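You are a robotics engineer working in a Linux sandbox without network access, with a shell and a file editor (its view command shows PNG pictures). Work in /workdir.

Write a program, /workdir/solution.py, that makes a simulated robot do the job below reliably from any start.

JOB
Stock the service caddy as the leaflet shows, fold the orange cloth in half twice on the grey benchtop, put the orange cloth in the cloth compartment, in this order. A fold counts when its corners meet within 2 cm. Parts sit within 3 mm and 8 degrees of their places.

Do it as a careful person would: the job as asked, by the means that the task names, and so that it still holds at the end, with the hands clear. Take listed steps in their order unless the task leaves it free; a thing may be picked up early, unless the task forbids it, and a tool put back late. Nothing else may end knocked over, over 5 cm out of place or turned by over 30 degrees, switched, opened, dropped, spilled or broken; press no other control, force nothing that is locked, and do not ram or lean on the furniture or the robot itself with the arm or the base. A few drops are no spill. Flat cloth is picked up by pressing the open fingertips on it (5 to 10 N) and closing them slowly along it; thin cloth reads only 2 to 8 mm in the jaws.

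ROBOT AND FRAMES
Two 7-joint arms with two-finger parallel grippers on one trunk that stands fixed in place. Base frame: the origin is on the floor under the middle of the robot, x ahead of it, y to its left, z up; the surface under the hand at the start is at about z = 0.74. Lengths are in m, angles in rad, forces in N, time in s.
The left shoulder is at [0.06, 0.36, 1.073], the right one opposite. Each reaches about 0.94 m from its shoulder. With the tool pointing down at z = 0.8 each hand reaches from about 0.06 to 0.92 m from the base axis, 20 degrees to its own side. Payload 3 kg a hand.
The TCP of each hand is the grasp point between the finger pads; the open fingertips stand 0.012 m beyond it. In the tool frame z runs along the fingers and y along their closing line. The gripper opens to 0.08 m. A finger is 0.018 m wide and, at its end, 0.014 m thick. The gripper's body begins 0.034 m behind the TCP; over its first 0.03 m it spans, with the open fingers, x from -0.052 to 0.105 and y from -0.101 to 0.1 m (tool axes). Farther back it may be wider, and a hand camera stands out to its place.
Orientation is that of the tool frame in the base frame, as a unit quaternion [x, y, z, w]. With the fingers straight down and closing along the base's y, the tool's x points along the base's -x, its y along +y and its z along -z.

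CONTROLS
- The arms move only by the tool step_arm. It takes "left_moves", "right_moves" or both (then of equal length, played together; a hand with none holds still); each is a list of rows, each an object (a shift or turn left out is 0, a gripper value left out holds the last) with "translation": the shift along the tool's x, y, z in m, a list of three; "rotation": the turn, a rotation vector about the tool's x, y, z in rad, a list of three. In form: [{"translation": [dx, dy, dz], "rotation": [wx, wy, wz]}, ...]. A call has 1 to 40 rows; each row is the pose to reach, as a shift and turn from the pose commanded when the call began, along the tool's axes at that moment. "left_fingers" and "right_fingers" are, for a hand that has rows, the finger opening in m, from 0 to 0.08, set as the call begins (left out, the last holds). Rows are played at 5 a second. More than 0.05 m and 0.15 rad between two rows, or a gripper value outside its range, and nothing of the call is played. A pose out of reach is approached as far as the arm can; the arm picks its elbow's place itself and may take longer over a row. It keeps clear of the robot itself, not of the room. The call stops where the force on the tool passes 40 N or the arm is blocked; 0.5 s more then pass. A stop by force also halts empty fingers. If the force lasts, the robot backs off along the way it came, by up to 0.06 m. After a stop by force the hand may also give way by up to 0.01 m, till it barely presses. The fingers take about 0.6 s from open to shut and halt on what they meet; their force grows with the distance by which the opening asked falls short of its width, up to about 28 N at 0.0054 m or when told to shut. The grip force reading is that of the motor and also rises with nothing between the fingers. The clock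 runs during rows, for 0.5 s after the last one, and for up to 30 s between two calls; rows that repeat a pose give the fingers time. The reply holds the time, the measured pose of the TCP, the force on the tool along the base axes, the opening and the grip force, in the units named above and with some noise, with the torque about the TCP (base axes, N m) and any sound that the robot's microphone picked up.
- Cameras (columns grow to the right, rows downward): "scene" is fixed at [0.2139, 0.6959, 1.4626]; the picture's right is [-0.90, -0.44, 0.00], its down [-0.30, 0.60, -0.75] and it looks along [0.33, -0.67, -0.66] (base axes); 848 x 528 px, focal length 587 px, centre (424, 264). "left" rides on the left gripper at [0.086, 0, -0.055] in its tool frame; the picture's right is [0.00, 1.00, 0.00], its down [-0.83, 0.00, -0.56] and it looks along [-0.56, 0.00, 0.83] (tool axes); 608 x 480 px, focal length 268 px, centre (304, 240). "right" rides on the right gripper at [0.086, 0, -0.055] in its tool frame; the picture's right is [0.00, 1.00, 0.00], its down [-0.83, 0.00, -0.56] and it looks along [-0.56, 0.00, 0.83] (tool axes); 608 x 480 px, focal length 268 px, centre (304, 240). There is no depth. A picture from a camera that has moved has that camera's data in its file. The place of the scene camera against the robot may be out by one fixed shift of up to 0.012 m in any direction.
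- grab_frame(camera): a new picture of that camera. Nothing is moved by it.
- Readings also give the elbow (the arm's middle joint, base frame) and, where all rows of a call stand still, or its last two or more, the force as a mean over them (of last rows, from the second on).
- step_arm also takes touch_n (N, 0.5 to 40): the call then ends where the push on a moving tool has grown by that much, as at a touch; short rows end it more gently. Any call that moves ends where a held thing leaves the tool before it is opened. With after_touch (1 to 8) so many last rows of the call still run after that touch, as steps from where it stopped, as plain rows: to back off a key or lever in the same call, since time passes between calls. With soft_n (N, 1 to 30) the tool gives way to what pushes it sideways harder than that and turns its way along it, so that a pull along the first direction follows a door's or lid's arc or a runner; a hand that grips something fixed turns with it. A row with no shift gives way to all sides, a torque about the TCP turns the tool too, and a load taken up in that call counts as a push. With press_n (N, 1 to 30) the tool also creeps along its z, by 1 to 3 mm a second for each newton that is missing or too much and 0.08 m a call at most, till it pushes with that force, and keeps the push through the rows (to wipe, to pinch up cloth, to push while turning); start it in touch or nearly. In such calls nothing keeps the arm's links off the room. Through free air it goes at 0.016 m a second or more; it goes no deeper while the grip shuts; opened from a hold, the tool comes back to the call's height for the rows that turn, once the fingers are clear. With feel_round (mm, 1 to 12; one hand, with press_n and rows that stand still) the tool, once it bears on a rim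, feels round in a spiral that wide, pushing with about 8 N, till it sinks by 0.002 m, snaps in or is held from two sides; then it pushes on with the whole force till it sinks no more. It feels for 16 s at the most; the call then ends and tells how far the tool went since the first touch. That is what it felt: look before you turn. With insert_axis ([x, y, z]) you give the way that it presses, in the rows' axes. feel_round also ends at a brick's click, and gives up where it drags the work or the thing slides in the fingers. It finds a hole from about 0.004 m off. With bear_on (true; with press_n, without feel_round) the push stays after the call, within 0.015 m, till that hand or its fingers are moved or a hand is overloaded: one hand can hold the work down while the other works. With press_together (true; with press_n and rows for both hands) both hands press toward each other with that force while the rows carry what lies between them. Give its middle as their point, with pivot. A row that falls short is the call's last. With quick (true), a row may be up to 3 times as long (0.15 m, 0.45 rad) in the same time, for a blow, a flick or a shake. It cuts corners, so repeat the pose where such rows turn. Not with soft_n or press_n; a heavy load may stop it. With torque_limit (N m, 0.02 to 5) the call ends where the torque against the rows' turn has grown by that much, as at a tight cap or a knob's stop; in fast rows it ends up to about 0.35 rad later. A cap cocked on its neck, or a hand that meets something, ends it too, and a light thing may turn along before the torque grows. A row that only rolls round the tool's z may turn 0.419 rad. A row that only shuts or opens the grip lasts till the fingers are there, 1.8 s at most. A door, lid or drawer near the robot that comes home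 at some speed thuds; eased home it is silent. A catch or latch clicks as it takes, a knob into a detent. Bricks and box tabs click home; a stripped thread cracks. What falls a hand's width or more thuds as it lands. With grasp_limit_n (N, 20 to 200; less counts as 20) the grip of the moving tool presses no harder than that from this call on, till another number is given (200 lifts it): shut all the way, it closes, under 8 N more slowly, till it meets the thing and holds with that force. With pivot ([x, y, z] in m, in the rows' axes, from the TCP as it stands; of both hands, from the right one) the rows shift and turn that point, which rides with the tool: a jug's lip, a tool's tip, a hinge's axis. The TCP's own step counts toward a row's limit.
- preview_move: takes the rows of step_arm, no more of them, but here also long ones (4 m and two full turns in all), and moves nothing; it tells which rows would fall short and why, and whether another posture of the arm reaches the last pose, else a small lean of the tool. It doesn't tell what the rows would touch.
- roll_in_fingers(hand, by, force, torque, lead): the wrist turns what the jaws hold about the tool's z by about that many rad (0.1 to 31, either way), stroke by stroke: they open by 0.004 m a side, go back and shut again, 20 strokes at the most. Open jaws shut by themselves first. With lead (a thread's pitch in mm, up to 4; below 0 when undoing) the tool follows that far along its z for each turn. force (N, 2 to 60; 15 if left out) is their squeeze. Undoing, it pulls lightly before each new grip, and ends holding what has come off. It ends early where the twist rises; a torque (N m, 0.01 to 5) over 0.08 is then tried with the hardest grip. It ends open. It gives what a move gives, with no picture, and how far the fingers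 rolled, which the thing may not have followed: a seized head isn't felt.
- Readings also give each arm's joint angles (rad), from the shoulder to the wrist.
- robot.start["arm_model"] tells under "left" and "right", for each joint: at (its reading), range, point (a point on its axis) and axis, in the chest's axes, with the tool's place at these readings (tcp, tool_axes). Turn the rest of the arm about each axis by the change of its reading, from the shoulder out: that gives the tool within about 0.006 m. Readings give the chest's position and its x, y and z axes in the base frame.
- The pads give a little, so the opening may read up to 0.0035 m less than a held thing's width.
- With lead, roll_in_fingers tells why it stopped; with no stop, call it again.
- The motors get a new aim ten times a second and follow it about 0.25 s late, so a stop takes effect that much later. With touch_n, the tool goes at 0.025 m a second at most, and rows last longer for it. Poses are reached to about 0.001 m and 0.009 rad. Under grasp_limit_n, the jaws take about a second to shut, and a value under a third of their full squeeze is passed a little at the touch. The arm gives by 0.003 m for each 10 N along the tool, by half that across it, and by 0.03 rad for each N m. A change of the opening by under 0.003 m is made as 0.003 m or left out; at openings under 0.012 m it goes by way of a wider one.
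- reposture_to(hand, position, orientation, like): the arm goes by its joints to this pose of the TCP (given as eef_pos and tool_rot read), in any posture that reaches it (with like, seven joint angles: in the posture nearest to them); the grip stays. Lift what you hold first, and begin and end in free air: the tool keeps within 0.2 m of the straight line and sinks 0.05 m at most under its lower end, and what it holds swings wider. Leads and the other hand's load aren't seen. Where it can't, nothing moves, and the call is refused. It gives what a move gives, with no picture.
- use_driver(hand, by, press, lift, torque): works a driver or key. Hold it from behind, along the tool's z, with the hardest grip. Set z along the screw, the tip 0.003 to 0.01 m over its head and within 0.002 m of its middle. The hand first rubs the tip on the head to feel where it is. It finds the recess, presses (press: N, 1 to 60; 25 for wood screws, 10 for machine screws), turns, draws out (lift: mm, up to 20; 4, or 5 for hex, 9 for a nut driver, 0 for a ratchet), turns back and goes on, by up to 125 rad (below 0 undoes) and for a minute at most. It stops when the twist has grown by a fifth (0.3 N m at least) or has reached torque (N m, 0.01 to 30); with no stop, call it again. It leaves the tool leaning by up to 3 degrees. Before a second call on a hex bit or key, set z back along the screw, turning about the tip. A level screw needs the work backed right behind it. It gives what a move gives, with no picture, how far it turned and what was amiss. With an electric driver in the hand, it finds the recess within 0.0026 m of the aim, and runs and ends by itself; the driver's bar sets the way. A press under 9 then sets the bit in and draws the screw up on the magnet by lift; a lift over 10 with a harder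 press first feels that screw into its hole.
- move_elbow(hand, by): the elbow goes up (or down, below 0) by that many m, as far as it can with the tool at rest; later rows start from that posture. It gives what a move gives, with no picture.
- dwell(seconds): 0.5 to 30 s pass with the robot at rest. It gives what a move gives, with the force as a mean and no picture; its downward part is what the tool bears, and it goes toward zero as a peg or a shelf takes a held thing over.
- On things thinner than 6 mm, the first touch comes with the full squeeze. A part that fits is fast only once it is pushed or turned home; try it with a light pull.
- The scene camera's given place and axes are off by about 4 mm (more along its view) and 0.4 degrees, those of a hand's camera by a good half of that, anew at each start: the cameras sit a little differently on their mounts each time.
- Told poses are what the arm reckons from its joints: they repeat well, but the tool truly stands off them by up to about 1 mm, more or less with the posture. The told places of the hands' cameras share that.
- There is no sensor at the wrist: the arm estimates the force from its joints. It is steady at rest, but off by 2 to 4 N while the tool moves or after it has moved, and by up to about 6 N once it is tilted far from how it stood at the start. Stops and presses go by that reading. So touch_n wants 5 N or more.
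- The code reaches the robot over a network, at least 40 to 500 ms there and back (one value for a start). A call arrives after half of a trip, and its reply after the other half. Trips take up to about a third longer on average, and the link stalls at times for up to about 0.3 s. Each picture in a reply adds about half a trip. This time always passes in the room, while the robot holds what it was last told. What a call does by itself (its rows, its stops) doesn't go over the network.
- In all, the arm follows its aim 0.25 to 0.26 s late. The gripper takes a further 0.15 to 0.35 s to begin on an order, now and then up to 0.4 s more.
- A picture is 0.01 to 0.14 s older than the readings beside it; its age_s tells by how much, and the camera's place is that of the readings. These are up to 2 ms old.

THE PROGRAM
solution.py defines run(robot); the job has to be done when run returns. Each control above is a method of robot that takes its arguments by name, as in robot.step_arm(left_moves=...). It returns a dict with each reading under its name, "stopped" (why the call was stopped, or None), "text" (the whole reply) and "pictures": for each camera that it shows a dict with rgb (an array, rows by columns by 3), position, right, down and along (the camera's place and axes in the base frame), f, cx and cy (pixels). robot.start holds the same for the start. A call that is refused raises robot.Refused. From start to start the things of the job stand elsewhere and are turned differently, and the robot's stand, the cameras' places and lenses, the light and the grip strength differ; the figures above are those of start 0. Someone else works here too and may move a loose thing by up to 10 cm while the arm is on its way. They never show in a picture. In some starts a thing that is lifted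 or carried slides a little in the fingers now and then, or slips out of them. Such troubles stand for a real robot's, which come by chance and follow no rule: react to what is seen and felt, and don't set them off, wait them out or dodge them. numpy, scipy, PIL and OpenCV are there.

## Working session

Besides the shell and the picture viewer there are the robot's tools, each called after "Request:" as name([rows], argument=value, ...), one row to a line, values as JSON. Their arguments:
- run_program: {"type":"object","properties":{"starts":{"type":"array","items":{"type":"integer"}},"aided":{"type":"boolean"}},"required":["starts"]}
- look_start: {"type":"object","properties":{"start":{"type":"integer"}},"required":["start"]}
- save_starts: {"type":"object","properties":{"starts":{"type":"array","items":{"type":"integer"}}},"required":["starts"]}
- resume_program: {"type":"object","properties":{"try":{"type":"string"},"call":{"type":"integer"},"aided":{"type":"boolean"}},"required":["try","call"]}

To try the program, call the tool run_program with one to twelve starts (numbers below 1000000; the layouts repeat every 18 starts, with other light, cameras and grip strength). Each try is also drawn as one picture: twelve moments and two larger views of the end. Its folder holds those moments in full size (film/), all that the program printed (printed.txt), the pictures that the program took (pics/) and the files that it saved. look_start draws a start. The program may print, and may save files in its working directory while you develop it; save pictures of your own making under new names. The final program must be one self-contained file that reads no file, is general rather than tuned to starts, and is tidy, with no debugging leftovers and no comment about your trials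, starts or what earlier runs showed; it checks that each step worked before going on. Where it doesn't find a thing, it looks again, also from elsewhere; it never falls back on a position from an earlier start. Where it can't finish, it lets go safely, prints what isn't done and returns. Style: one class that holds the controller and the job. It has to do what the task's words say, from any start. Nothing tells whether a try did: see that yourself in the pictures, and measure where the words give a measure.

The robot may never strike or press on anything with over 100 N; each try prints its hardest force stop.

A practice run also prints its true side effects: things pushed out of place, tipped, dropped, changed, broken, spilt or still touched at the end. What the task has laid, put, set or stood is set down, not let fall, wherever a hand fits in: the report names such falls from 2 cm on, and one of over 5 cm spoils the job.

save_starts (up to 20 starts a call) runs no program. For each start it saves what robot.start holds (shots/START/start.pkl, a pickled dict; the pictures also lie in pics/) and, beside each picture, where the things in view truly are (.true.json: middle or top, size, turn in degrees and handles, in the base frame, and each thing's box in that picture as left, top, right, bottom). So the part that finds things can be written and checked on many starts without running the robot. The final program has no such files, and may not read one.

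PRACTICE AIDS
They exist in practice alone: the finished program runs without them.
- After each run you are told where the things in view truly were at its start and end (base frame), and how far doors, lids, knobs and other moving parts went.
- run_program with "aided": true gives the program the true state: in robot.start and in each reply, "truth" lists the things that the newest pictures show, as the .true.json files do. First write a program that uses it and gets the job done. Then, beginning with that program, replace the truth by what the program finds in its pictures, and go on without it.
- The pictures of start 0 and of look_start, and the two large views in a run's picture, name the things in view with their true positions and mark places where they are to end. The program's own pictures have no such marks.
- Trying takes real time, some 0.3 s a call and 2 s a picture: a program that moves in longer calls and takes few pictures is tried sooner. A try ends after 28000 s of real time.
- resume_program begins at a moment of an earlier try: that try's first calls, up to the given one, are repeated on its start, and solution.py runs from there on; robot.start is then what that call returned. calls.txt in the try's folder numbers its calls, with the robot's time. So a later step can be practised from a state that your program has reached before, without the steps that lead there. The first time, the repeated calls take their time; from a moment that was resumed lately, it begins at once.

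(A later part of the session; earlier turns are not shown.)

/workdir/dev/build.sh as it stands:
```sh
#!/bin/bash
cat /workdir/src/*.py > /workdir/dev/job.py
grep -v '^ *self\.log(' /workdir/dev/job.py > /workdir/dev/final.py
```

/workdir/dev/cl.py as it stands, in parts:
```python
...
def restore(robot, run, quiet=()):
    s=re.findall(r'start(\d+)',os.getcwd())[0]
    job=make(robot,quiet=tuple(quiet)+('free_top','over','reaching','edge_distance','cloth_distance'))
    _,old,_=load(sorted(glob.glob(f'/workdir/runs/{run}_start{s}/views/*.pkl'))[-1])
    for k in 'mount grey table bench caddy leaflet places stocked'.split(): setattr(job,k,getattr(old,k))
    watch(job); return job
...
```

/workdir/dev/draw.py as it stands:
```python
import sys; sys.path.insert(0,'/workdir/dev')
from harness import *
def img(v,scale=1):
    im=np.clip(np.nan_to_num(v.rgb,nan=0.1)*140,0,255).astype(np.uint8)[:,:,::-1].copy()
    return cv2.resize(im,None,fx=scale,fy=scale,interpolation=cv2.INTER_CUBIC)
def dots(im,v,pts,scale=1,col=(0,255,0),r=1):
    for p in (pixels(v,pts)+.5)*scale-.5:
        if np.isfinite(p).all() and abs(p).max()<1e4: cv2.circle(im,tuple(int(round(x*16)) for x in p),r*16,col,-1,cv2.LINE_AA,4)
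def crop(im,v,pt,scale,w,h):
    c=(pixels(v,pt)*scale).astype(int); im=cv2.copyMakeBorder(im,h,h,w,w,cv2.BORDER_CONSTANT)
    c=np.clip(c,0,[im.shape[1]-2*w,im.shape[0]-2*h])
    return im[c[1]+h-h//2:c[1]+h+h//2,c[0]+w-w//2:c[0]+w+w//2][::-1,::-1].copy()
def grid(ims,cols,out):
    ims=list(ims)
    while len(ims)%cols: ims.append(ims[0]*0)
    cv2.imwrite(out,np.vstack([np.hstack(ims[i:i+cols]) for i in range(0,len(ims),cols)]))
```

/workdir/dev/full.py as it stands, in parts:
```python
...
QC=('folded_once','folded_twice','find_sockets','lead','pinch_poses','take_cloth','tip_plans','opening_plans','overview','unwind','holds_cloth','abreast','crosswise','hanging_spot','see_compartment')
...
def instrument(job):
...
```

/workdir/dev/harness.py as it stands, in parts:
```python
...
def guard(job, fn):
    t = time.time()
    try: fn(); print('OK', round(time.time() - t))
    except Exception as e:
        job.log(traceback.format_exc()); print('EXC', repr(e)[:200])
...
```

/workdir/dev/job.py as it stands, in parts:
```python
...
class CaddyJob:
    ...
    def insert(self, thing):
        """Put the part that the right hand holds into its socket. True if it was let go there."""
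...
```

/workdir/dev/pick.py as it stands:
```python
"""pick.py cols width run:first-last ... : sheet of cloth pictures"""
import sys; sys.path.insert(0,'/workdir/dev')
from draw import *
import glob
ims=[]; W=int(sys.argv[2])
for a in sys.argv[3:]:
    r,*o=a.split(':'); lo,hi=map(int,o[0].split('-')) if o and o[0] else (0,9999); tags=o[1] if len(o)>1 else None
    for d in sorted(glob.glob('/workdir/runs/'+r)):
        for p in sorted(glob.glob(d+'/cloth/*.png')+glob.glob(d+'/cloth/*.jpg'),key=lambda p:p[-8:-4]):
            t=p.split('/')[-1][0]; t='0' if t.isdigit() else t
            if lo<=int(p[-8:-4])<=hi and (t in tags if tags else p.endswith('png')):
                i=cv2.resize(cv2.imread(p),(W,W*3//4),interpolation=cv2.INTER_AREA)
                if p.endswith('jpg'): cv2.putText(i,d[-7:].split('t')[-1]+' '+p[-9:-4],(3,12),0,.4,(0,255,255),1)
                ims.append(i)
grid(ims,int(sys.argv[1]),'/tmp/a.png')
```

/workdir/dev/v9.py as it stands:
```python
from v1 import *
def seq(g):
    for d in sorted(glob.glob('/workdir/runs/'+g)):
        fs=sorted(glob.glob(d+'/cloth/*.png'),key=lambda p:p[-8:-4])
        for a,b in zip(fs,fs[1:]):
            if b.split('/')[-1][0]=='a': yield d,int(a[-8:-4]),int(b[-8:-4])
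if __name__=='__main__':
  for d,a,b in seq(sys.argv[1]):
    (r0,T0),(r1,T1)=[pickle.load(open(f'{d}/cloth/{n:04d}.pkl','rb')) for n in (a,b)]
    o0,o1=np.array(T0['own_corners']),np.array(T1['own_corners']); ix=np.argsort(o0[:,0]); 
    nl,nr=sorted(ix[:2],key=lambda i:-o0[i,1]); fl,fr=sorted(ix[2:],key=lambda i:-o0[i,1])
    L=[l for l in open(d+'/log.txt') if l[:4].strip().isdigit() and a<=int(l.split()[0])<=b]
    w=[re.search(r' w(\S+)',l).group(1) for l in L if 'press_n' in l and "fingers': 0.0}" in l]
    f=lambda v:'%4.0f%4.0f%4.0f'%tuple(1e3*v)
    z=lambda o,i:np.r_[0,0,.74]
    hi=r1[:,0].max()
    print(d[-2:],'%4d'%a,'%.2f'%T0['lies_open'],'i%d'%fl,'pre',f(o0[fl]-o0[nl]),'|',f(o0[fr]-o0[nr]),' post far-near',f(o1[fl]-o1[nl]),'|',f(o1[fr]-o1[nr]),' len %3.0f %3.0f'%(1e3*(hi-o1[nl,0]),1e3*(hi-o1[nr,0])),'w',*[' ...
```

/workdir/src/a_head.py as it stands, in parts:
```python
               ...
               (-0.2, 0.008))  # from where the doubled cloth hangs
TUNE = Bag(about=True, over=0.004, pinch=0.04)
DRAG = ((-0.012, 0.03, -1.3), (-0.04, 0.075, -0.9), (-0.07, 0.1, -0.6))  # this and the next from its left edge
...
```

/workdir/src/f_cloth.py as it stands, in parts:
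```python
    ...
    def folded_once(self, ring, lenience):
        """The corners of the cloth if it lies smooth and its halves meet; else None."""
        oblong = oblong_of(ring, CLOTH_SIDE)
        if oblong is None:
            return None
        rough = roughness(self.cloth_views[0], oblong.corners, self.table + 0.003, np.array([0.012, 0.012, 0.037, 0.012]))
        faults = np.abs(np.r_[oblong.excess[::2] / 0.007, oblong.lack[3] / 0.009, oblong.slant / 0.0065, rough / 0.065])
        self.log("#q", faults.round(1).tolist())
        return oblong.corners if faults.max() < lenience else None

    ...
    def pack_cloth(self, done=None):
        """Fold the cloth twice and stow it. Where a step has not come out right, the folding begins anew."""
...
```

```bash
cd /workdir; sed -n '/^def traced/,$p' src/c_see.py
```

```text
def traced(mask, origin, pitch):
    """The outline of the largest patch in a map, counter-clockwise, with a point every 2 mm."""
    rings = cv2.findContours(mask.astype(np.uint8), cv2.RETR_EXTERNAL, cv2.CHAIN_APPROX_NONE)[0]
    ring = max(rings, key=cv2.contourArea, default=np.zeros((0, 1, 2)))[:, 0, ::-1] * pitch + origin
    if len(ring) < 40:
        return None
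    ring = gaussian_filter1d(ring[::1 if signed_area(ring) > 0 else -1], 1.5, axis=0, mode="wrap")
    length = np.r_[0, np.cumsum(np.linalg.norm(ring - np.roll(ring, -1, 0), axis=1))]
    marks = np.arange(0, length[-1], 0.002)
    return np.stack([np.interp(marks, length[:-1], values, period=length[-1]) for values in ring.T], 1)


def cross(a, b):
    return a[..., 0] * b[..., 1] - a[..., 1] * b[..., 0]


def square_to(way):
    """The direction a quarter turn to the left of this one."""
    return np.array([-way[1], way[0]])


def signed_area(ring):
    return cross(ring, np.roll(ring, -1, 0)).sum() / 2


def stretch_of(ring, first, last):
    return ring[np.arange(first, last + 1) % len(ring)]


def line_through(points):
    """The middle and direction of the line that fits the points, and their largest distance from it."""
    middle = points.mean(0)
    direction = np.linalg.svd(points - middle, full_matrices=False)[2][0]
    direction *= np.sign(direction @ (points[-1] - points[0]) + 1e-9)
    return middle, direction, np.abs(cross(points - middle, direction)).max()


def meeting(line, other):
    (p, d, _), (q, e, _) = line, other
    return p + d * cross(q - p, e) / cross(d, e)


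def tip_hold(ring, index, inset=0.023):
    """Where to pinch a tip of the outline, and the heading across which the fingers close best."""
    inward = square_to(unit(ring[(index + 15) % len(ring)] - ring[index - 15]))
    return ring[index] + inset * inward, heading(inward)


def tips_of(ring):
    """The outline's convex corners, each as its index and its inner angle."""
    ahead, behind = [unit(np.roll(ring, -k, 0) - ring) for k in (12, -12)]
    angles = np.arctan2(cross(ahead, behind), (ahead * behind).sum(1)) % (2 * math.pi)
    return [(i, angles[i]) for i in np.flatnonzero((angles < 2.9) & (angles == minimum_filter1d(angles, 21, mode="wrap")))]


def corner_of(ring, way):
    """The corner that is foremost this way.

    If it is square, its tip is where the edges would meet, and lack how far the cloth stays from there.
    """
    index = np.argmax(ring @ way)
    after, before = [line_through(stretch_of(ring, index + a, index + b)) for a, b in ((14, 40), (-40, -14))]
    square = cross(before[1], after[1]) > math.cos(0.3) and max(before[2], after[2]) < 0.005
    tip = meeting(before, after) if square else ring[index]
    return Bag(index=index, square=square, tip=tip, lack=np.linalg.norm(ring - tip, axis=1).min())


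def tip_pairs(ring, way):
    """Pairs of tips, one of them foremost this way; first those that are likeliest to be the ends of one hem."""
    found, behind = [], (ring @ way).max() - ring @ way
    for (i, first), (j, second) in itertools.permutations(tips_of(ring), 2):
        chord, between = ring[j] - ring[i], stretch_of(ring, i, i + (j - i) % len(ring))
        length = np.linalg.norm(chord)
        if length > 0.14 and len(between) <= len(ring) / 2 + 1:
            faults = (0.7 * (max(0, first - 1.7) + max(0, second - 1.7)), 5 * abs(length - 0.27),
                      10 * min(line_through(between)[2], 0.03), 0.4 * abs(chord[0]) / length,
                      12 * min(behind[[i, j]]), max(behind[[i, j]]))
            found.append((sum(faults), (i, j)))
    return [pair for _, pair in sorted(found)]


def near_hem(ring):
    """The near edge between its corners. It is whole if it is one hem, and neat if no corner is turned up."""
    left, right = corner_of(ring, (-1, 0.7)), corner_of(ring, (-1, -0.7))
    width = math.dist(left.tip, right.tip)
    whole = left.square and right.square and abs(width - CLOTH_SIDE) < 0.02
    return Bag(left=left, right=right, width=width, along=unit(right.tip - left.tip), whole=whole,
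               neat=whole and max(left.lack, right.lack) < 0.009)


def hem_holds(hem, inset):
    """Where the left and the right hand pinch the ends of a hem, so far inside it."""
    return [(corner.tip + inset * square_to(hem.along) + side * 0.016 * hem.along, heading(hem.along))
            for corner, side in ((hem.left, 1), (hem.right, -1))]


def middle_holds(ring, hem, length):
    """Where they pinch the middles of the sides that rise from a hem; None unless these run straight for a length."""
    spots = []
    for corner, side in ((hem.left, -1), (hem.right, 1)):
        edge = stretch_of(ring, *sorted(corner.index + side * np.array([12, 86])))
        point, direction, crookedness = line_through(edge)
        in_line = ring[np.abs(cross(ring - point, direction)) < 0.012]
        if crookedness > 0.005 or np.linalg.norm(in_line - corner.tip, axis=1).max() < length:
            return None
        middle = edge[np.argmin(np.abs(np.linalg.norm(edge - corner.tip, axis=1) - 0.142))]
        spots.append(middle + HEM_INSET * square_to(direction))
    flat = abs(math.dist(*spots) + 2 * HEM_INSET - CLOTH_SIDE) < 0.024
    return [(spot, heading(hem.along)) for spot in spots] if flat else None


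def oblong_of(ring, length):
    """The outline as an oblong of this length and half the cloth's width; None if it is nothing like it.

    corners is where its sides meet, counter-clockwise from the far left, and excess by how much
    each side that begins there is too long.
    """
    box = cv2.boxPoints(cv2.minAreaRect(ring.astype(np.float32)))
    box = box[::1 if signed_area(box) > 0 else -1]
    box = np.roll(box, -np.argmax(box.sum(1)), 0)
    ends = (ring @ unit(unit(box - np.roll(box, 1, 0)) + unit(box - np.roll(box, -1, 0))).T).argmax(0)
    tips, counts, sides = ring[ends], (np.roll(ends, -1) - ends) % len(ring), np.array([HALF, length] * 2)
    misses = np.r_[np.linalg.norm(tips - np.roll(tips, -1, 0), axis=1) - sides,
                   np.linalg.norm(tips[:2] - tips[2:], axis=1) - math.hypot(HALF, length)]
    if misses.max() > 0.025 or misses.min() < -0.035 or signed_area(ring) < 0.93 * signed_area(tips):
        return None
    lines = [line_through(stretch_of(ring, end + 10, end + count - 10)) for end, count in zip(ends, counts)]
    corners = np.array([meeting(a, b) for a, b in zip(lines[-1:] + lines, lines)])
    return Bag(corners=corners, excess=np.linalg.norm(corners - np.roll(corners, -1, 0), axis=1) - sides,
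               lack=cdist(corners, ring).min(1), crookedness=np.array([line[2] for line in lines]),
               slant=(corners[3] - corners[2]) @ unit(corners[1] - corners[2]))


def roughness(view, corners, z, margins):
    """The contrast of the strongest crease that a view shows inside an oblong, less a margin at each side."""
    across, along = corners[1] - corners[0], corners[3] - corners[0]
    u, v = [np.arange(first, length - last, 0.001) / length for length, first, last
            in zip(np.linalg.norm([across, along], axis=1), margins[[3, 0]], margins[[1, 2]])]
    shares = lattice(u, v)
    spots = corners[0] + shares @ [across, along] + shares.prod(1, keepdims=True) * (corners[2] - corners[1] - along)
    light = np.log(sample(view.rgb, pixels(view, np.c_[spots, np.full(len(spots), z)]))[:, :2].sum(1) + 0.01)
    fine, coarse = [cv2.GaussianBlur(light.reshape(len(u), -1), (0, 0), blur) for blur in (2, 8)]
    return np.nan_to_num(np.abs(fine - coarse)).max()
```

```bash
cd /workdir; sed -i 's/TUNE = Bag(about=True/TUNE = Bag(about=False/' src/f_cloth.py src/a_head.py; sh dev/build.sh; sed -n 230,238p runs/063_start74/calls.txt | cut -c1-150
cat > solution.py <<'E'
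import sys; sys.path.insert(0,'/workdir/dev')
from full import *
def run(robot):
    job=restore(robot,'063',QC); instrument(job); job.spy.cap=job.spy.t+270; job.log('STOCKED')
    guard(job,lambda:job.pack_cloth(["hem"]))
E
```

```text
230 565.6 s step_arm
231 567.8 s step_arm
232 570.1 s step_arm
233 573.8 s step_arm
234 574.3 s grab_frame
235 574.9 s grab_frame
236 580.0 s step_arm
237 582.1 s step_arm
238 583.7 s step_arm
```

Request:
resume_program(try="063_start74", call=235, aided=true)

```text
start 74: the program ran to its end; ended at 845 s after 90 calls; force stops 0; side effects: wiper is still touched; picture: runs/064_start74/film.png
truly, at the start (base frame, m): white cleaner bottle middle [0.696, 0.245, 0.776], turned 138.0 degrees; black battery pack middle [0.511, 0.242, 0.769], turned 169.0 degrees; green screw tube middle [0.355, 0.042, 0.769], turned -119.0 degrees; brown oil bottle middle [0.385, 0.148, 0.77], turned 63.0 degrees; yellow grease pot middle [0.623, 0.245, 0.76], turned 83.0 degrees; purple fuse box middle [0.318, 0.204, 0.76], turned 102.0 degrees; blue servo tester middle [0.418, 0.062, 0.767], turned 125.0 degrees; red horn box middle [0.446, 0.188, 0.761], turned 44.0 degrees; orange cloth middle [0.41, -0.131, 0.758], its own corners [[0.507, -0.075, 0.741], [0.454, -0.155, 0.741], [0.361, -0.137, 0.765], [0.436, -0.07, 0.761]], 23% lying open; grey benchtop top [0.543, -0.125, 0.74], turned -90.0 degrees; cloth compartment top [0.396, -0.403, 0.744], turned -90.0 degrees; service caddy middle [0.455, -0.403, 0.752], turned -90.0 degrees; service caddy leaflet middle [0.652, -0.067, 0.873], turned -91.0 degrees
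truly, at the end (base frame, m): white cleaner bottle middle [0.583, -0.333, 0.78], turned -131.0 degrees; black battery pack middle [0.583, -0.381, 0.773], turned -90.0 degrees; green screw tube middle [0.583, -0.427, 0.773], turned -61.0 degrees; brown oil bottle middle [0.583, -0.474, 0.774], turned 119.0 degrees; yellow grease pot middle [0.521, -0.334, 0.764], turned 13.0 degrees; purple fuse box middle [0.521, -0.38, 0.764], turned 90.0 degrees; blue servo tester middle [0.521, -0.428, 0.771], turned -90.0 degrees; red horn box middle [0.521, -0.475, 0.765], turned 90.0 degrees; orange cloth middle [0.421, 0.011, 0.971], its own corners [[0.385, -0.108, 1.071], [0.454, 0.055, 0.951], [0.372, 0.11, 0.829], [0.378, 0.117, 1.05]], 15% lying open; grey benchtop top [0.543, -0.125, 0.74], turned -90.0 degrees; cloth compartment top [0.396, -0.403, 0.744], turned -90.0 degrees; service caddy leaflet middle [0.652, -0.067, 0.873], turned -91.0 degrees; service caddy middle [0.455, -0.404, 0.752], turned -90.0 degrees
EXC TimeoutError('cap')
```

```bash
cd /workdir; python dev/cs.py '064_*'; python dev/pick.py 4 400 '064_*'; cut -c1-210 runs/064_start74/log.txt | head -40
```

```text
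74: t574 |6:.81 M |20:.48 #F1 [[10,8,21],[-4,8,12]] e-5,-5,-3,-13 l7,4,6,7 c7,3,1,7 #q [0.8, 0.5, 0.7, 0.6, 1.6] H #s233 |35:.41 Hv w0 #s259 |55:.44 T |67:.37 P #s347 |82:.33 P T845
   0  574.9 STOCKED
   1  576.5   . 2r l[0.4271, 0.1546, 1.0232] w0.04 F[-0.9, -3.0, 2.2] r[0.4262, -0.1652, 1.0234] w0.04 F[-0.1, -1.2, 0.0] {'left_fingers': 0.04, 'right_fingers': 0.04}  
   4  579.4   . 2r l[0.4271, 0.1545, 1.0232] w0.04 F[-1.1, -2.8, 1.9] r[0.4269, -0.1661, 1.0224] w0.04 F[-0.2, -0.9, -0.1] {'left_fingers': 0.04, 'right_fingers': 0.04}  
   6  579.4 see_cloth -> arr(511, 2)  
   6  579.4 TRUE [[0.459, 0.149, 0.741], [0.268, 0.13, 0.741], [0.275, -0.151, 0.741], [0.458, -0.138, 0.743]] 0.81 0.759
   6  579.4 PLAN {kind=middle hem={left={index=412 square=True tip=[0.2716, 0.1368] lack=0.0064} right={index=41 square=True tip=[0.2752, -0.1493] lack=0.0037} width=0.2862 along=[0.0126, -0.9999] whole=True ne
   7  585.8   . 17r l[0.4134, 0.1311, 0.7817] w0.04 F[-1.9, -2.0, 2.1] r[0.4154, -0.1335, 0.7822] w0.04 F[-0.1, 0.2, 2.2] {'left_fingers': 0.04, 'right_fingers': 0.04}  
   8  588.0   . 6r l[0.4131, 0.1311, 0.7555] w0.04 F[-1.1, -0.9, 0.8] M[0.27, -0.28, 0.16] Z[-3.  6.] {'touch_n': 10}  
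   9  589.6   . 3r l[0.4133, 0.1307, 0.7538] w0.0401 F[-2.1, -0.4, 5.5] M[0.41, -0.21, 0.15] Z[-4.  4.] oc [[0.459, 0.148, 0.741], [0.268, 0.13, 0.741], [0.275, -0.151, 0.741], [0.458, -0.138, 0.743]] {'press_n
  10  595.8   . 2r l[0.4137, 0.1305, 0.7537] w0.0023 F[-1.9, -2.2, 8.0] M[0.55, -0.29, 0.2] Z[-4.  4.] oc [[0.437, 0.148, 0.741], [0.289, 0.14, 0.741], [0.273, -0.146, 0.741], [0.459, -0.135, 0.742]] {'press_n'
  11  598.0   . 6r r[0.417, -0.1339, 0.7554] w0.04 F[0.0, -0.1, 0.0] M[0.02, -0.19, 0.41] Z[-3. -0.] {'touch_n': 10}  
  12  599.5   . 3r r[0.4174, -0.1342, 0.7539] w0.04 F[-1.2, -0.8, 8.5] M[-0.01, -0.23, 0.09] Z[-4. -1.] oc [[0.437, 0.148, 0.741], [0.289, 0.14, 0.741], [0.273, -0.146, 0.741], [0.46, -0.135, 0.742]] {'press_n'
  13  601.6   . 2r r[0.4175, -0.1341, 0.7539] w0.002 F[-2.1, -1.6, 14.5] M[-0.07, -0.02, 0.03] Z[-3. -3.] oc [[0.437, 0.148, 0.741], [0.289, 0.137, 0.741], [0.292, -0.153, 0.741], [0.442, -0.133, 0.742]] {'pres
  13  601.6 pinch {left:[0.4133, 0.1309, 0.7523, -1.5582, -0.0, 0.0], right:[0.4165, -0.1343, 0.7523, 1.5834, -0.0, 0.0]} 0.0400 -> True OC [[0.437, 0.148, 0.741], [0.289, 0.137, 0.741], [0.292, -0.153, 0.741],
  14  607.6   . 25r l[0.5205, 0.3025, 0.9303] w0.0023 F[-0.8, -2.3, 1.4] r[0.52, 0.0393, 0.9302] w0.002 F[-1.8, -0.5, 0.7]   
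  14  607.6 hang (left, right) [0.4149, -0.0017] [0.5207, 0.1708] 0.1800 -> True OC [[0.542, 0.321, 0.793], [0.533, 0.302, 0.793], [0.515, 0.024, 0.79], [0.537, 0.033, 0.796]] 
  15  612.2   . 17r l[0.3204, 0.3005, 0.7615] w0.0025 F[0.1, -2.3, 6.3] r[0.3214, 0.0397, 0.7606] w0.002 F[-1.2, 0.5, 1.0]   
  16  614.0   . 4r l[0.3217, 0.3012, 0.765] w0.0394 F[-0.3, -1.5, 5.1] r[0.3213, 0.0395, 0.7607] w0.04 F[-0.8, 0.9, 1.1] {'left_fingers': 0.04, 'right_fingers': 0.04}  
  17  616.2   . 6r l[0.3203, 0.3815, 0.9117] w0.0396 F[-0.6, -3.2, 0.8] r[0.321, -0.0391, 0.9124] w0.04 F[-0.5, -0.4, -0.1]   
  17  616.2 release (left, right) -> None OC [[0.43, 0.328, 0.756], [0.42, 0.32, 0.735], [0.444, 0.031, 0.748], [0.44, 0.039, 0.76]] 
  17  616.2 fold_once [0.4149, -0.0017] -> True  
  17  616.2 open_cloth arr(511, 2) (hem) -> first fold  
  17  616.2 keep_hold -> None  
  18  620.0   . 14r l[0.4272, 0.1528, 1.0218] w0.0396 F[-0.1, -0.8, 0.7] r[0.4265, -0.1654, 1.0243] w0.04 F[0.6, -0.3, 0.5] {'left_fingers': 0.04, 'right_fingers': 0.04}  
  20  620.0 see_cloth -> arr(425, 2)  
  20  620.0 TRUE [[0.43, 0.328, 0.756], [0.42, 0.32, 0.735], [0.444, 0.031, 0.748], [0.44, 0.039, 0.76]] 0.48 0.76
  20  620.0 #F1 [[10,8,21],[-4,8,12]] e-5,-5,-3,-13 l7,4,6,7 c7,3,1,7
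  20  620.0 #q [0.8, 0.5, 0.7, 0.6, 1.6]
  20  620.0 PLAN {kind=hem hem={left={index=383 square=True tip=[0.3058, 0.3198] lack=0.0028} right={index=104 square=True tip=[0.3118, 0.026] lack=0.0047} width=0.2938 along=[0.0204, -0.9998] whole=True neat=T
  21  626.4   . 17r l[0.3413, 0.278, 0.782] w0.0396 F[-1.4, -1.1, 0.8] r[0.3448, 0.0416, 0.7812] w0.04 F[-1.1, -0.6, 0.8] {'left_fingers': 0.04, 'right_fingers': 0.04}  
  22  628.6   . 6r l[0.341, 0.2784, 0.7549] w0.0396 F[-0.2, -2.3, 2.1] M[0.49, -0.19, -0.05] Z[ 7. -1.] {'touch_n': 10}  
  23  630.1   . 3r l[0.3409, 0.2784, 0.754] w0.0396 F[-0.3, -3.9, 5.4] M[0.56, -0.17, 0.14] Z[ 6. -3.] oc [[0.439, 0.328, 0.755], [0.421, 0.321, 0.742], [0.443, 0.032, 0.749], [0.438, 0.041, 0.761]] {'press_n':
  24  636.4   . 2r l[0.3405, 0.2787, 0.7542] w0.002 F[0.0, -2.3, 3.8] M[0.46, -0.22, 0.01] Z[ 4. -1.] oc [[0.411, 0.339, 0.754], [0.412, 0.324, 0.741], [0.436, 0.038, 0.75], [0.431, 0.048, 0.761]] {'press_n': 6
  25  638.5   . 6r r[0.3456, 0.043, 0.7555] w0.04 F[-1.1, 0.2, 1.0] M[0.0, -0.18, 0.21] Z[-1.  4.] {'touch_n': 10}  
  26  640.2   . 3r r[0.3457, 0.0431, 0.7547] w0.04 F[-1.3, 0.1, 4.4] M[0.01, -0.19, 0.16] Z[-4.  1.] oc [[0.41, 0.339, 0.755], [0.413, 0.324, 0.739], [0.436, 0.038, 0.75], [0.432, 0.049, 0.761]] {'press_n': 6.5
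  27  646.3   . 2r r[0.3462, 0.0436, 0.7546] w0.0022 F[-1.2, -1.2, 6.6] M[0.1, -0.33, 0.17] Z[-1.  4.] oc [[0.409, 0.337, 0.758], [0.413, 0.323, 0.74], [0.43, 0.037, 0.751], [0.414, 0.045, 0.76]] {'press_n': 6.
  27  646.3 pinch {left:[0.3407, 0.2784, 0.7523, -1.5504, -0.0, 0.0], right:[0.3455, 0.0427, 0.7523, 1.5912, -0.0, 0.0]} 0.0400 -> True OC [[0.409, 0.337, 0.758], [0.413, 0.323, 0.74], [0.43, 0.037, 0.751], [0.
  28  653.6   . 31r l[0.4007, 0.1137, 1.072] w0.002 F[-0.7, -0.6, 0.0] r[0.3994, -0.1152, 1.0702] w0.0023 F[-0.7, 0.5, 0.9]   
  28  653.6 hang (left, right) [0.3756, 0.1763] [0.4014, 0.0] 0.3200 -> True OC [[0.429, 0.172, 0.995], [0.422, 0.155, 0.901], [0.404, -0.122, 0.884], [0.421, -0.113, 0.981]] 
  29  654.8   . 1r l[0.4017, 0.1166, 1.0719] w0.002 F[-1.1, -1.3, -0.2] M[0.29, -0.27, 0.02] Z[-1.  1.] r[0.4013, -0.1166, 1.0723] w0.0023 F[-0.8, -0.3, 0.4] M[-0.04, -0.22, 0.02] Z[ 0. -3.] {'touch_n': 7}  
```

View /tmp/a.png

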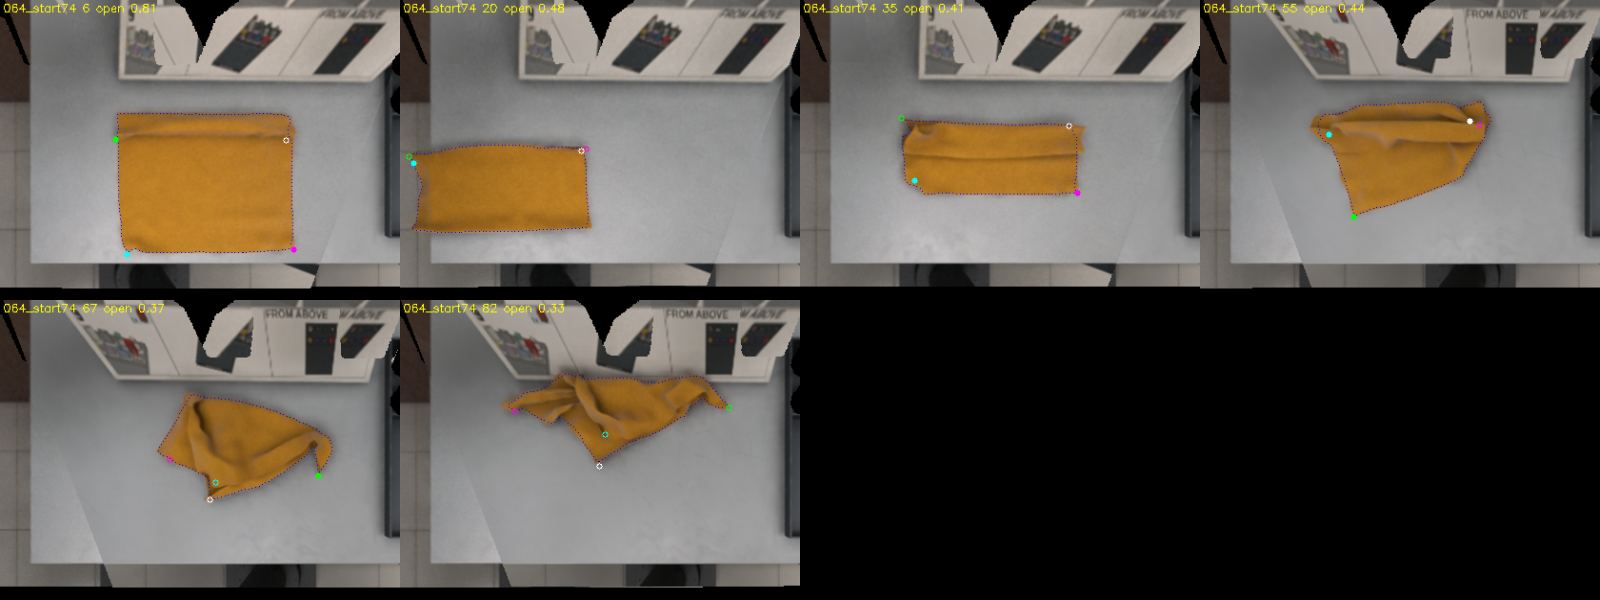

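```bash
cd /workdir; grep -h "" /dev/null; for r in runs/06[13]_start*; do grep -H "#F2\|#STOWED" $r/log.txt | sed 's/runs.//; s/\/log.txt://; s/_start/ /; s/ c[0-9,]*//' | awk '{$4=""; print}' | cut -c1-110; done; python dev/v9.py '061_*' | head -50
```

```text
061 45 413  #F2 [[-3,7,3],[4,2,6],[19,30,33]] d36/48 e4,0,-2,-15 l2,3,3,1
061 46 505  #F2 [[0,5,3],[3,13,8],[-1,2,11]] d13/16 e5,-1,-1,5 l3,2,0,2
061 47 262  #F2 [[1,-4,5],[-6,7,5],[-5,5,6]] d13/13 e0,3,5,1 l2,1,10,3
061 47 282  #STOWED True [[-8,-5,7],[0,-1,9],[3,2,10]] d13/13 e7,4,-1,2 l3,8,2,3 out -13
061 49 338  #F2 [[3,0,0],[-1,-1,6],[0,8,11]] d9/14 e2,-9,1,-17 l3,3,2,2
061 50 319  #F2 [[-5,-6,3],[-5,-3,4],[-5,-3,5]] d8/8 e4,-3,-1,0 l2,3,7,3
061 50 339  #STOWED False [[13,2,1],[10,6,2],[16,14,4]] d21/22 e8,14,-1,2 l3,11,3,1 out -16
061 51 264  #F2 [[-4,-2,4],[0,9,14],[-1,7,16]] d12/17 e5,-14,-3,-17 l4,4,1,2
061 51 362  #F2 [[-2,1,0],[6,8,15],[4,4,17]] d11/18 e6,-3,-3,-3 l3,2,2,3
061 51 382  #STOWED True [[-4,-1,0],[1,-5,7],[5,-3,18]] d9/20 e4,2,-3,0 l3,3,2,1 out -8
063 54 365  #F2 [[3,7,7],[7,-2,8],[12,8,17]] d14/22 e2,-2,1,0 l2,2,0,3
063 54 393  #STOWED True [[10,-17,5],[-3,-6,8],[6,-12,19]] d20/23 e4,1,-0,0 l3,3,4,2 out -7
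063 55 296  #F2 [[-3,8,5],[1,-12,7],[3,-7,9]] d20/20 e3,0,-1,1 l4,3,7,1
063 55 436  #F2 [[-2,-11,0],[-9,6,7],[-3,-8,13]] d18/20 e1,2,-0,1 l1,1,5,2
063 55 456  #STOWED False [[-115,-43,4],[-139,-44,4],[20,75,7]] d199/199 none out 82
063 55 562  #F2 [[2,9,1],[1,0,2],[1,10,11]] d10/15 e3,-1,-2,-2 l2,1,3,1
063 55 590  #STOWED False [[8,0,2],[-1,0,3],[17,8,10]] d20/21 e6,10,-1,2 l2,12,4,2 out -12
063 55 798  #F2 [[0,5,5],[0,0,6],[0,6,7]] d6/9 e5,-4,-2,-1 l4,3,2,1
063 57 706  #F2 [[16,2,2],[5,-10,6],[-1,-1,16]] d17/22 e5,2,4,1 l2,1,8,1
063 57 734  #STOWED False [[6,-35,1],[-15,-25,2],[-16,-26,2]] d36/36 e7,32,-8,7 l8,16,6,5 out 6
063 57 988  #F2 [[14,15,3],[-3,8,6],[-3,4,15]] d21/24 e5,-8,3,-10 l2,3,4,2
063 58 326  #F2 [[1,4,4],[-1,-2,7],[-1,6,8]] d8/10 e2,-12,0,-3 l4,3,2,3
063 58 354  #STOWED True [[-6,-7,4],[10,0,4],[1,-1,5]] d17/17 e4,2,-2,1 l3,5,3,3 out -7
063 59 338  #F2 [[2,-3,0],[3,-3,2],[14,7,19]] d16/25 e5,-5,-5,2 l4,4,1,2
063 59 915  #F2 [[-2,3,2],[2,0,8],[0,6,9]] d6/11 e5,-0,-3,2 l5,2,2,0
063 60 882  #F2 [[-1,-15,1],[21,-10,16],[10,9,20]] d26/33 e-0,-2,2,7 l5,4,3,3
063 61 597  #F2 [[-3,8,2],[3,-1,7],[4,10,17]] d11/20 e3,5,1,0 l3,3,4,3
063 61 625  #STOWED True [[0,-1,1],[-6,-6,9],[14,0,16]] d21/22 e6,5,-1,2 l2,9,2,2 out -17
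063 62 586  #F2 [[3,3,0],[4,5,4],[3,6,11]] d7/13 e6,1,1,-2 l1,3,3,2
063 62 614  #STOWED False [[8,1,0],[7,-1,2],[14,8,10]] d16/19 e8,7,-4,2 l4,10,3,1 out -14
063 62 788  #F2 [[-4,2,2],[1,1,9],[5,21,16]] d22/27 e3,-5,-1,-0 l2,4,3,1
063 62 816  #STOWED False [[-3,0,3],[5,8,7],[27,9,11]] d31/32 e8,13,-3,2 l0,11,2,2 out -6
063 64 698  #F2 [[-1,-4,1],[6,0,14],[4,0,17]] d8/17 e8,-6,-3,-4 l4,4,1,2
063 64 726  #STOWED True [[11,6,4],[7,-2,10],[13,10,15]] d16/22 e9,7,-3,3 l3,8,3,2 out -11
063 66 381  #F2 [[2,3,1],[4,-1,5],[8,3,19]] d9/21 e4,-3,-5,1 l3,1,1,2
063 66 409  #STOWED True [[1,2,0],[-5,-6,5],[1,-7,16]] d10/18 e5,4,-7,1 l3,5,2,2 out -7
063 69 317  #F2 [[-2,3,0],[16,13,8],[2,5,12]] d21/22 e5,-3,-1,-4 l3,2,1,1
063 69 345  #STOWED True [[-1,-1,0],[12,-12,8],[5,2,10]] d17/19 e1,3,-1,3 l2,4,1,2 out -10
063 74 276  #F2 [[0,-6,0],[4,6,13],[5,-2,15]] d13/18 e5,-1,1,-2 l2,5,2,2
063 74 304  #STOWED True [[-4,0,0],[10,2,12],[9,5,18]] d14/23 e2,-0,-3,4 l4,4,2,2 out -16
43  618 0.78 i0 pre  182  -4   2 |  191   5   9  post far-near   -1   3  -7 |    1   2  -4  len 145 150 w 20 20
45  382 0.82 i3 pre  221 -21  -4 |  210   3   4  post far-near   -2 -10  -9 |    2 -10  -3  len 142 144 w 22 22
46  217 0.86 i3 pre  265 -23  21 |  272  21   0  post far-near  -13 -29  14 |   27 -35   0  len 130 159 w 22 24
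46  472 0.93 i3 pre  281 -19   3 |  280  -9  11  post far-near    7  -4   0 |    2 -10  -6  len 145 146 w 20 24
47  231 0.83 i2 pre  203 -28  21 |  249  -2  18  post far-near    1   6  -3 |    3   3  -4  len 148 146 w 23 23
47  354 0.85 i2 pre  204 -18   5 |  247 -19  12  post far-near   -2  -6   5 |   39   9   0  len 148 147 w 20 21
47  449 0.85 i0 pre  205 -26   9 |  268   9   2  post far-near    1   4  -9 |    9  11  -8  len 147 146 w 20 20
49  307 0.76 i3 pre  205 -10  12 |  175  13   9  post far-near    2  -6  -3 |    3  -2   0  len 147 149 w 24 22
49  590 0.85 i2 pre  179 -51  21 |  286 -57  -3  post far-near   -2   7  -5 |    0  -1  -9  len 145 146 w 24 22
50  288 0.79 i2 pre  164 -29  10 |  215 -17   8  post far-near   -1   3  -5 |    5   8  -4  len 145 145 w 25 20
51  233 0.81 i0 pre  204 -16  20 |  230  -2  -1  post far-near   -1   3  -7 |    4   4  -7  len 145 145 w 24 21
51  331 0.85 i0 pre  214  17   5 |  221  29  20  post far-near   -1   5  -3 |    4  -3   0  len 144 145 w 24 24
52  521 0.76 i0 pre  183  -3  15 |  196  17  12  post far-near    1   8  -6 |   11   9  -8  len 141 142 w 23 23
```

```bash
cd /workdir; diff /tmp/src_bak_063/c_see.py src/c_see.py; ls /tmp/src_bak*
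```

```text
378c378
<         middle = edge[np.argmin(np.abs(np.linalg.norm(edge - corner.tip, axis=1) - CLOTH_SIDE / 2))]
---
>         middle = edge[np.argmin(np.abs(np.linalg.norm(edge - corner.tip, axis=1) - 0.142))]
403c403
<                slant=(corners[2] - corners[3]) @ unit(corners[0] - corners[3]))
---
>                slant=(corners[3] - corners[2]) @ unit(corners[1] - corners[2]))
/tmp/src_bak_060:
a_head.py
b_geom.py
c_see.py
d_ctrl.py
e_parts.py
f_cloth.py
z_run.py

/tmp/src_bak_063:
a_head.py
b_geom.py
c_see.py
d_ctrl.py
e_parts.py
f_cloth.py
z_run.py
```

```bash
cd /workdir; python - <<'E'
import re
p='src/f_cloth.py'; s=open(p).read()
s=s.replace("np.array([0.012, 0.012, 0.037, 0.012])","np.array([0.037, 0.012, 0.012, 0.03])")
open(p,'w').write(s)
E
sh dev/build.sh
```

```text
(no output)
```

Request:
resume_program(try="063_start74", call=235, aided=true)

```text
start 74: the program ran to its end; ended at 849 s after 88 calls; force stops 1, the hardest at 40 N; side effects: wiper is still touched; picture: runs/065_start74/film.png
truly, at the start (base frame, m): white cleaner bottle middle [0.696, 0.245, 0.776], turned 138.0 degrees; black battery pack middle [0.511, 0.242, 0.769], turned 169.0 degrees; green screw tube middle [0.355, 0.042, 0.769], turned -119.0 degrees; brown oil bottle middle [0.385, 0.148, 0.77], turned 63.0 degrees; yellow grease pot middle [0.623, 0.245, 0.76], turned 83.0 degrees; purple fuse box middle [0.318, 0.204, 0.76], turned 102.0 degrees; blue servo tester middle [0.418, 0.062, 0.767], turned 125.0 degrees; red horn box middle [0.446, 0.188, 0.761], turned 44.0 degrees; orange cloth middle [0.41, -0.131, 0.758], its own corners [[0.507, -0.075, 0.741], [0.454, -0.155, 0.741], [0.361, -0.137, 0.765], [0.436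, -0.07, 0.761]], 23% lying open; grey benchtop top [0.543, -0.125, 0.74], turned -90.0 degrees; cloth compartment top [0.396, -0.403, 0.744], turned -90.0 degrees; service caddy middle [0.455, -0.403, 0.752], turned -90.0 degrees; service caddy leaflet middle [0.652, -0.067, 0.873], turned -91.0 degrees
truly, at the end (base frame, m): yellow grease pot middle [0.521, -0.334, 0.764], turned 13.0 degrees; purple fuse box middle [0.521, -0.38, 0.764], turned 90.0 degrees; blue servo tester middle [0.521, -0.428, 0.771], turned -90.0 degrees; red horn box middle [0.521, -0.475, 0.765], turned 90.0 degrees; orange cloth middle [0.399, 0.018, 0.985], its own corners [[0.42, 0.166, 0.981], [0.412, 0.157, 0.894], [0.428, -0.123, 0.888], [0.424, -0.12, 0.984]], 13% lying open; grey benchtop top [0.543, -0.125, 0.74], turned -90.0 degrees; service caddy leaflet middle [0.652, -0.067, 0.873], turned -91.0 degrees; service caddy middle [0.455, -0.404, 0.752], turned -90.0 degrees
EXC TimeoutError('cap')
```

```bash
cd /workdir; python dev/cs.py '065_*'; python dev/pick.py 4 400 '065_*'
```

```text
74: t574 |6:.81 M |20:.47 #F1 [[6,12,19],[-7,9,11]] e-6,-12,0,-4 l6,1,3,9 c6,3,1,6 #q [0.9, 0.0, 1.0, 0.3, 1.0] H STOP #s240 |35:.44 H #s259 |50:.71 H #s259 |65:.81 M |80:.47 #F1 [[9,6,24],[-5,1,12]] e-6,2,0,-13 l9,6,8,10 c6,7,1,9 #q [0.9, 0.1, 1.1, 1.2, 1.7] H T849
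```

View /tmp/a.png

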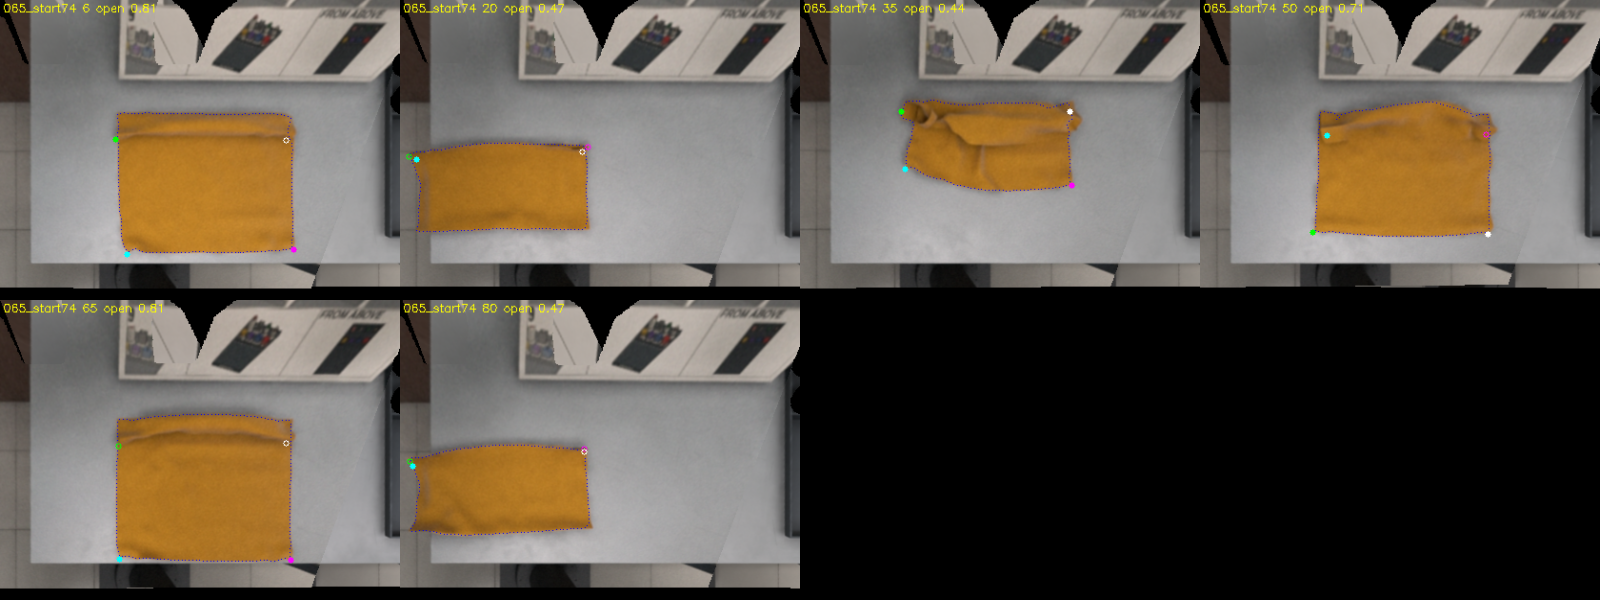

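```bash
cd /workdir; cat >> dev/full.py <<'E'
def lax(job,k1,k2):
    a,b=job.folded_once,job.folded_twice
    job.folded_once=lambda r,l:a(r,l*k1)
    job.folded_twice=lambda r,c,l,*x:b(r,c,l*k2,*x)
E
cat > solution.py <<'E'
import sys; sys.path.insert(0,'/workdir/dev')
from full import *
def run(robot):
    job=restore(robot,'063',QC); instrument(job); job.spy.cap=job.spy.t+230; job.log('STOCKED'); lax(job,2,2)
    guard(job,lambda:job.pack_cloth(["hem"]))
E
```

```text
(no output)
```

Request:
resume_program(try="063_start74", call=235, aided=true)

```text
start 74: the program ran to its end; ended at 785 s after 77 calls; force stops 0; side effects: none; picture: runs/066_start74/film.png
truly, at the start (base frame, m): white cleaner bottle middle [0.696, 0.245, 0.776], turned 138.0 degrees; black battery pack middle [0.511, 0.242, 0.769], turned 169.0 degrees; green screw tube middle [0.355, 0.042, 0.769], turned -119.0 degrees; brown oil bottle middle [0.385, 0.148, 0.77], turned 63.0 degrees; yellow grease pot middle [0.623, 0.245, 0.76], turned 83.0 degrees; purple fuse box middle [0.318, 0.204, 0.76], turned 102.0 degrees; blue servo tester middle [0.418, 0.062, 0.767], turned 125.0 degrees; red horn box middle [0.446, 0.188, 0.761], turned 44.0 degrees; orange cloth middle [0.41, -0.131, 0.758], its own corners [[0.507, -0.075, 0.741], [0.454, -0.155, 0.741], [0.361, -0.137, 0.765], [0.436, -0.07, 0.761]], 23% lying open; grey benchtop top [0.543, -0.125, 0.74], turned -90.0 degrees; cloth compartment top [0.396, -0.403, 0.744], turned -90.0 degrees; service caddy middle [0.455, -0.403, 0.752], turned -90.0 degrees; service caddy leaflet middle [0.652, -0.067, 0.873], turned -91.0 degrees
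truly, at the end (base frame, m): white cleaner bottle middle [0.583, -0.333, 0.78], turned -131.0 degrees; black battery pack middle [0.583, -0.381, 0.773], turned -90.0 degrees; green screw tube middle [0.583, -0.427, 0.773], turned -61.0 degrees; brown oil bottle middle [0.583, -0.474, 0.774], turned 119.0 degrees; yellow grease pot middle [0.521, -0.334, 0.764], turned 13.0 degrees; purple fuse box middle [0.521, -0.38, 0.764], turned 90.0 degrees; blue servo tester middle [0.521, -0.428, 0.771], turned -90.0 degrees; red horn box middle [0.521, -0.475, 0.765], turned 90.0 degrees; orange cloth middle [0.39, -0.396, 0.747], its own corners [[0.313, -0.465, 0.751], [0.337, -0.434, 0.747], [0.324, -0.467, 0.752], [0.317, -0.459, 0.751]], 27% lying open; grey benchtop top [0.543, -0.125, 0.74], turned -90.0 degrees; cloth compartment top [0.396, -0.403, 0.744], turned -90.0 degrees; service caddy middle [0.455, -0.404, 0.752], turned -90.0 degrees; teal t-shirt middle [0.455, -0.771, 0.779], its own corners (two of the hem, then the upper outer ends) [[0.451, -0.852, 0.746], [0.433, -0.776, 0.745], [0.554, -0.754, 0.745], [0.382, -0.832, 0.747]], the middle of its top edge [0.508, -0.679, 0.746], 17% lying open; white basket middle [0.465, -0.78, 0.78], turned 0.0 degrees
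OK 289
```

```bash
cd /workdir; python dev/cs.py '066_*'; grep "#F1\|#F2\|TRUE\|OC\|corners" runs/066_start74/log.txt | cut -c1-220 | tail -14; python dev/pick.py 4 400 '066_*'
```

```text
74: t574 |6:.81 M |20:.46 #F1 [[5,10,22],[-3,8,12]] e-12,-2,-1,-14 l7,8,7,8 c7,7,1,7 #q [1.7, 0.2, 0.9, 1.2, 1.6] #jut 21 #w2.2 #j30 L21 |35:.26 #pre d31/31 w0 |45:.26 #F2 [[32,-23,1],[25,-19,1],[28,-13,3]] d39/39 e2,3,3,4 l4,4,4,3 c1,1,1,1 #q [0.2, 0.3, 0.2, 0.3, 0.3, 0.7] #jut 10 #w2.2 #w3.1 #pre d40/40 w0 #q [0.1, 0.1, 0.8, 0.0, 0.2, 0.6] #STOWED + [[-24,-31,4],[-20,-25,4],[-13,-33,5]] d39/39 e1,1,8,0 l2,2,2,6 c0,3,1,0 out -11 T784
   0  574.9 STOCKED
   6  579.4 TRUE [[0.459, 0.149, 0.741], [0.268, 0.13, 0.741], [0.275, -0.151, 0.741], [0.458, -0.138, 0.743]] 0.81 0.759
  13  601.7 pinch {left:[0.4141, 0.1307, 0.7523, -1.5583, -0.0, 0.0], right:[0.4166, -0.1343, 0.7523, 1.5833, -0.0, 0.0]} 0.0400 -> True OC [[0.438, 0.148, 0.741], [0.287, 0.138, 0.741], [0.289, -0.151, 0.741], [0.442, -
  14  607.8 hang (left, right) [0.4154, -0.0018] [0.5207, 0.171] 0.1800 -> True OC [[0.541, 0.322, 0.792], [0.533, 0.303, 0.792], [0.515, 0.024, 0.79], [0.54, 0.034, 0.798]] 
  17  617.1 release (left, right) -> None OC [[0.422, 0.331, 0.755], [0.417, 0.321, 0.733], [0.442, 0.034, 0.749], [0.439, 0.042, 0.761]] 
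  20  621.9 TRUE [[0.422, 0.331, 0.755], [0.417, 0.321, 0.733], [0.442, 0.034, 0.749], [0.439, 0.042, 0.761]] 0.46 0.767
  20  621.9 #F1 [[5,10,22],[-3,8,12]] e-12,-2,-1,-14 l7,8,7,8 c7,7,1,7
  32  662.6 fold_again [[0.4348, 0.3128], [0.3026, 0.3147], [0.3073, 0.026], [0.4495, 0.0361]] -> True OC [[0.442, 0.153, 0.749], [0.414, 0.167, 0.747], [0.436, 0.157, 0.745], [0.438, 0.163, 0.751]] 
  35  666.0 TRUE [[0.442, 0.153, 0.749], [0.414, 0.167, 0.747], [0.436, 0.157, 0.745], [0.438, 0.163, 0.751]] 0.26 0.761
  45  690.1 TRUE [[0.444, 0.153, 0.745], [0.412, 0.176, 0.744], [0.437, 0.157, 0.745], [0.44, 0.163, 0.747]] 0.26 0.758
  45  690.1 #F2 [[32,-23,1],[25,-19,1],[28,-13,3]] d39/39 e2,3,3,4 l4,4,4,3 c1,1,1,1
  62  749.8 release (right) 0.0300 -> None OC [[0.313, -0.465, 0.751], [0.338, -0.434, 0.747], [0.324, -0.467, 0.753], [0.316, -0.459, 0.751]] 
  62  749.8 stow [[0.4436, 0.3028], [0.2973, 0.3029], [0.2975, 0.1559], [0.444, 0.1551]] -> True OC [[0.313, -0.465, 0.751], [0.338, -0.434, 0.747], [0.324, -0.467, 0.753], [0.316, -0.459, 0.751]] 
  73  774.9 corners [[-0.084, -0.061], [0.061, -0.068], [0.071, 0.08], [-0.075, 0.083]]
```

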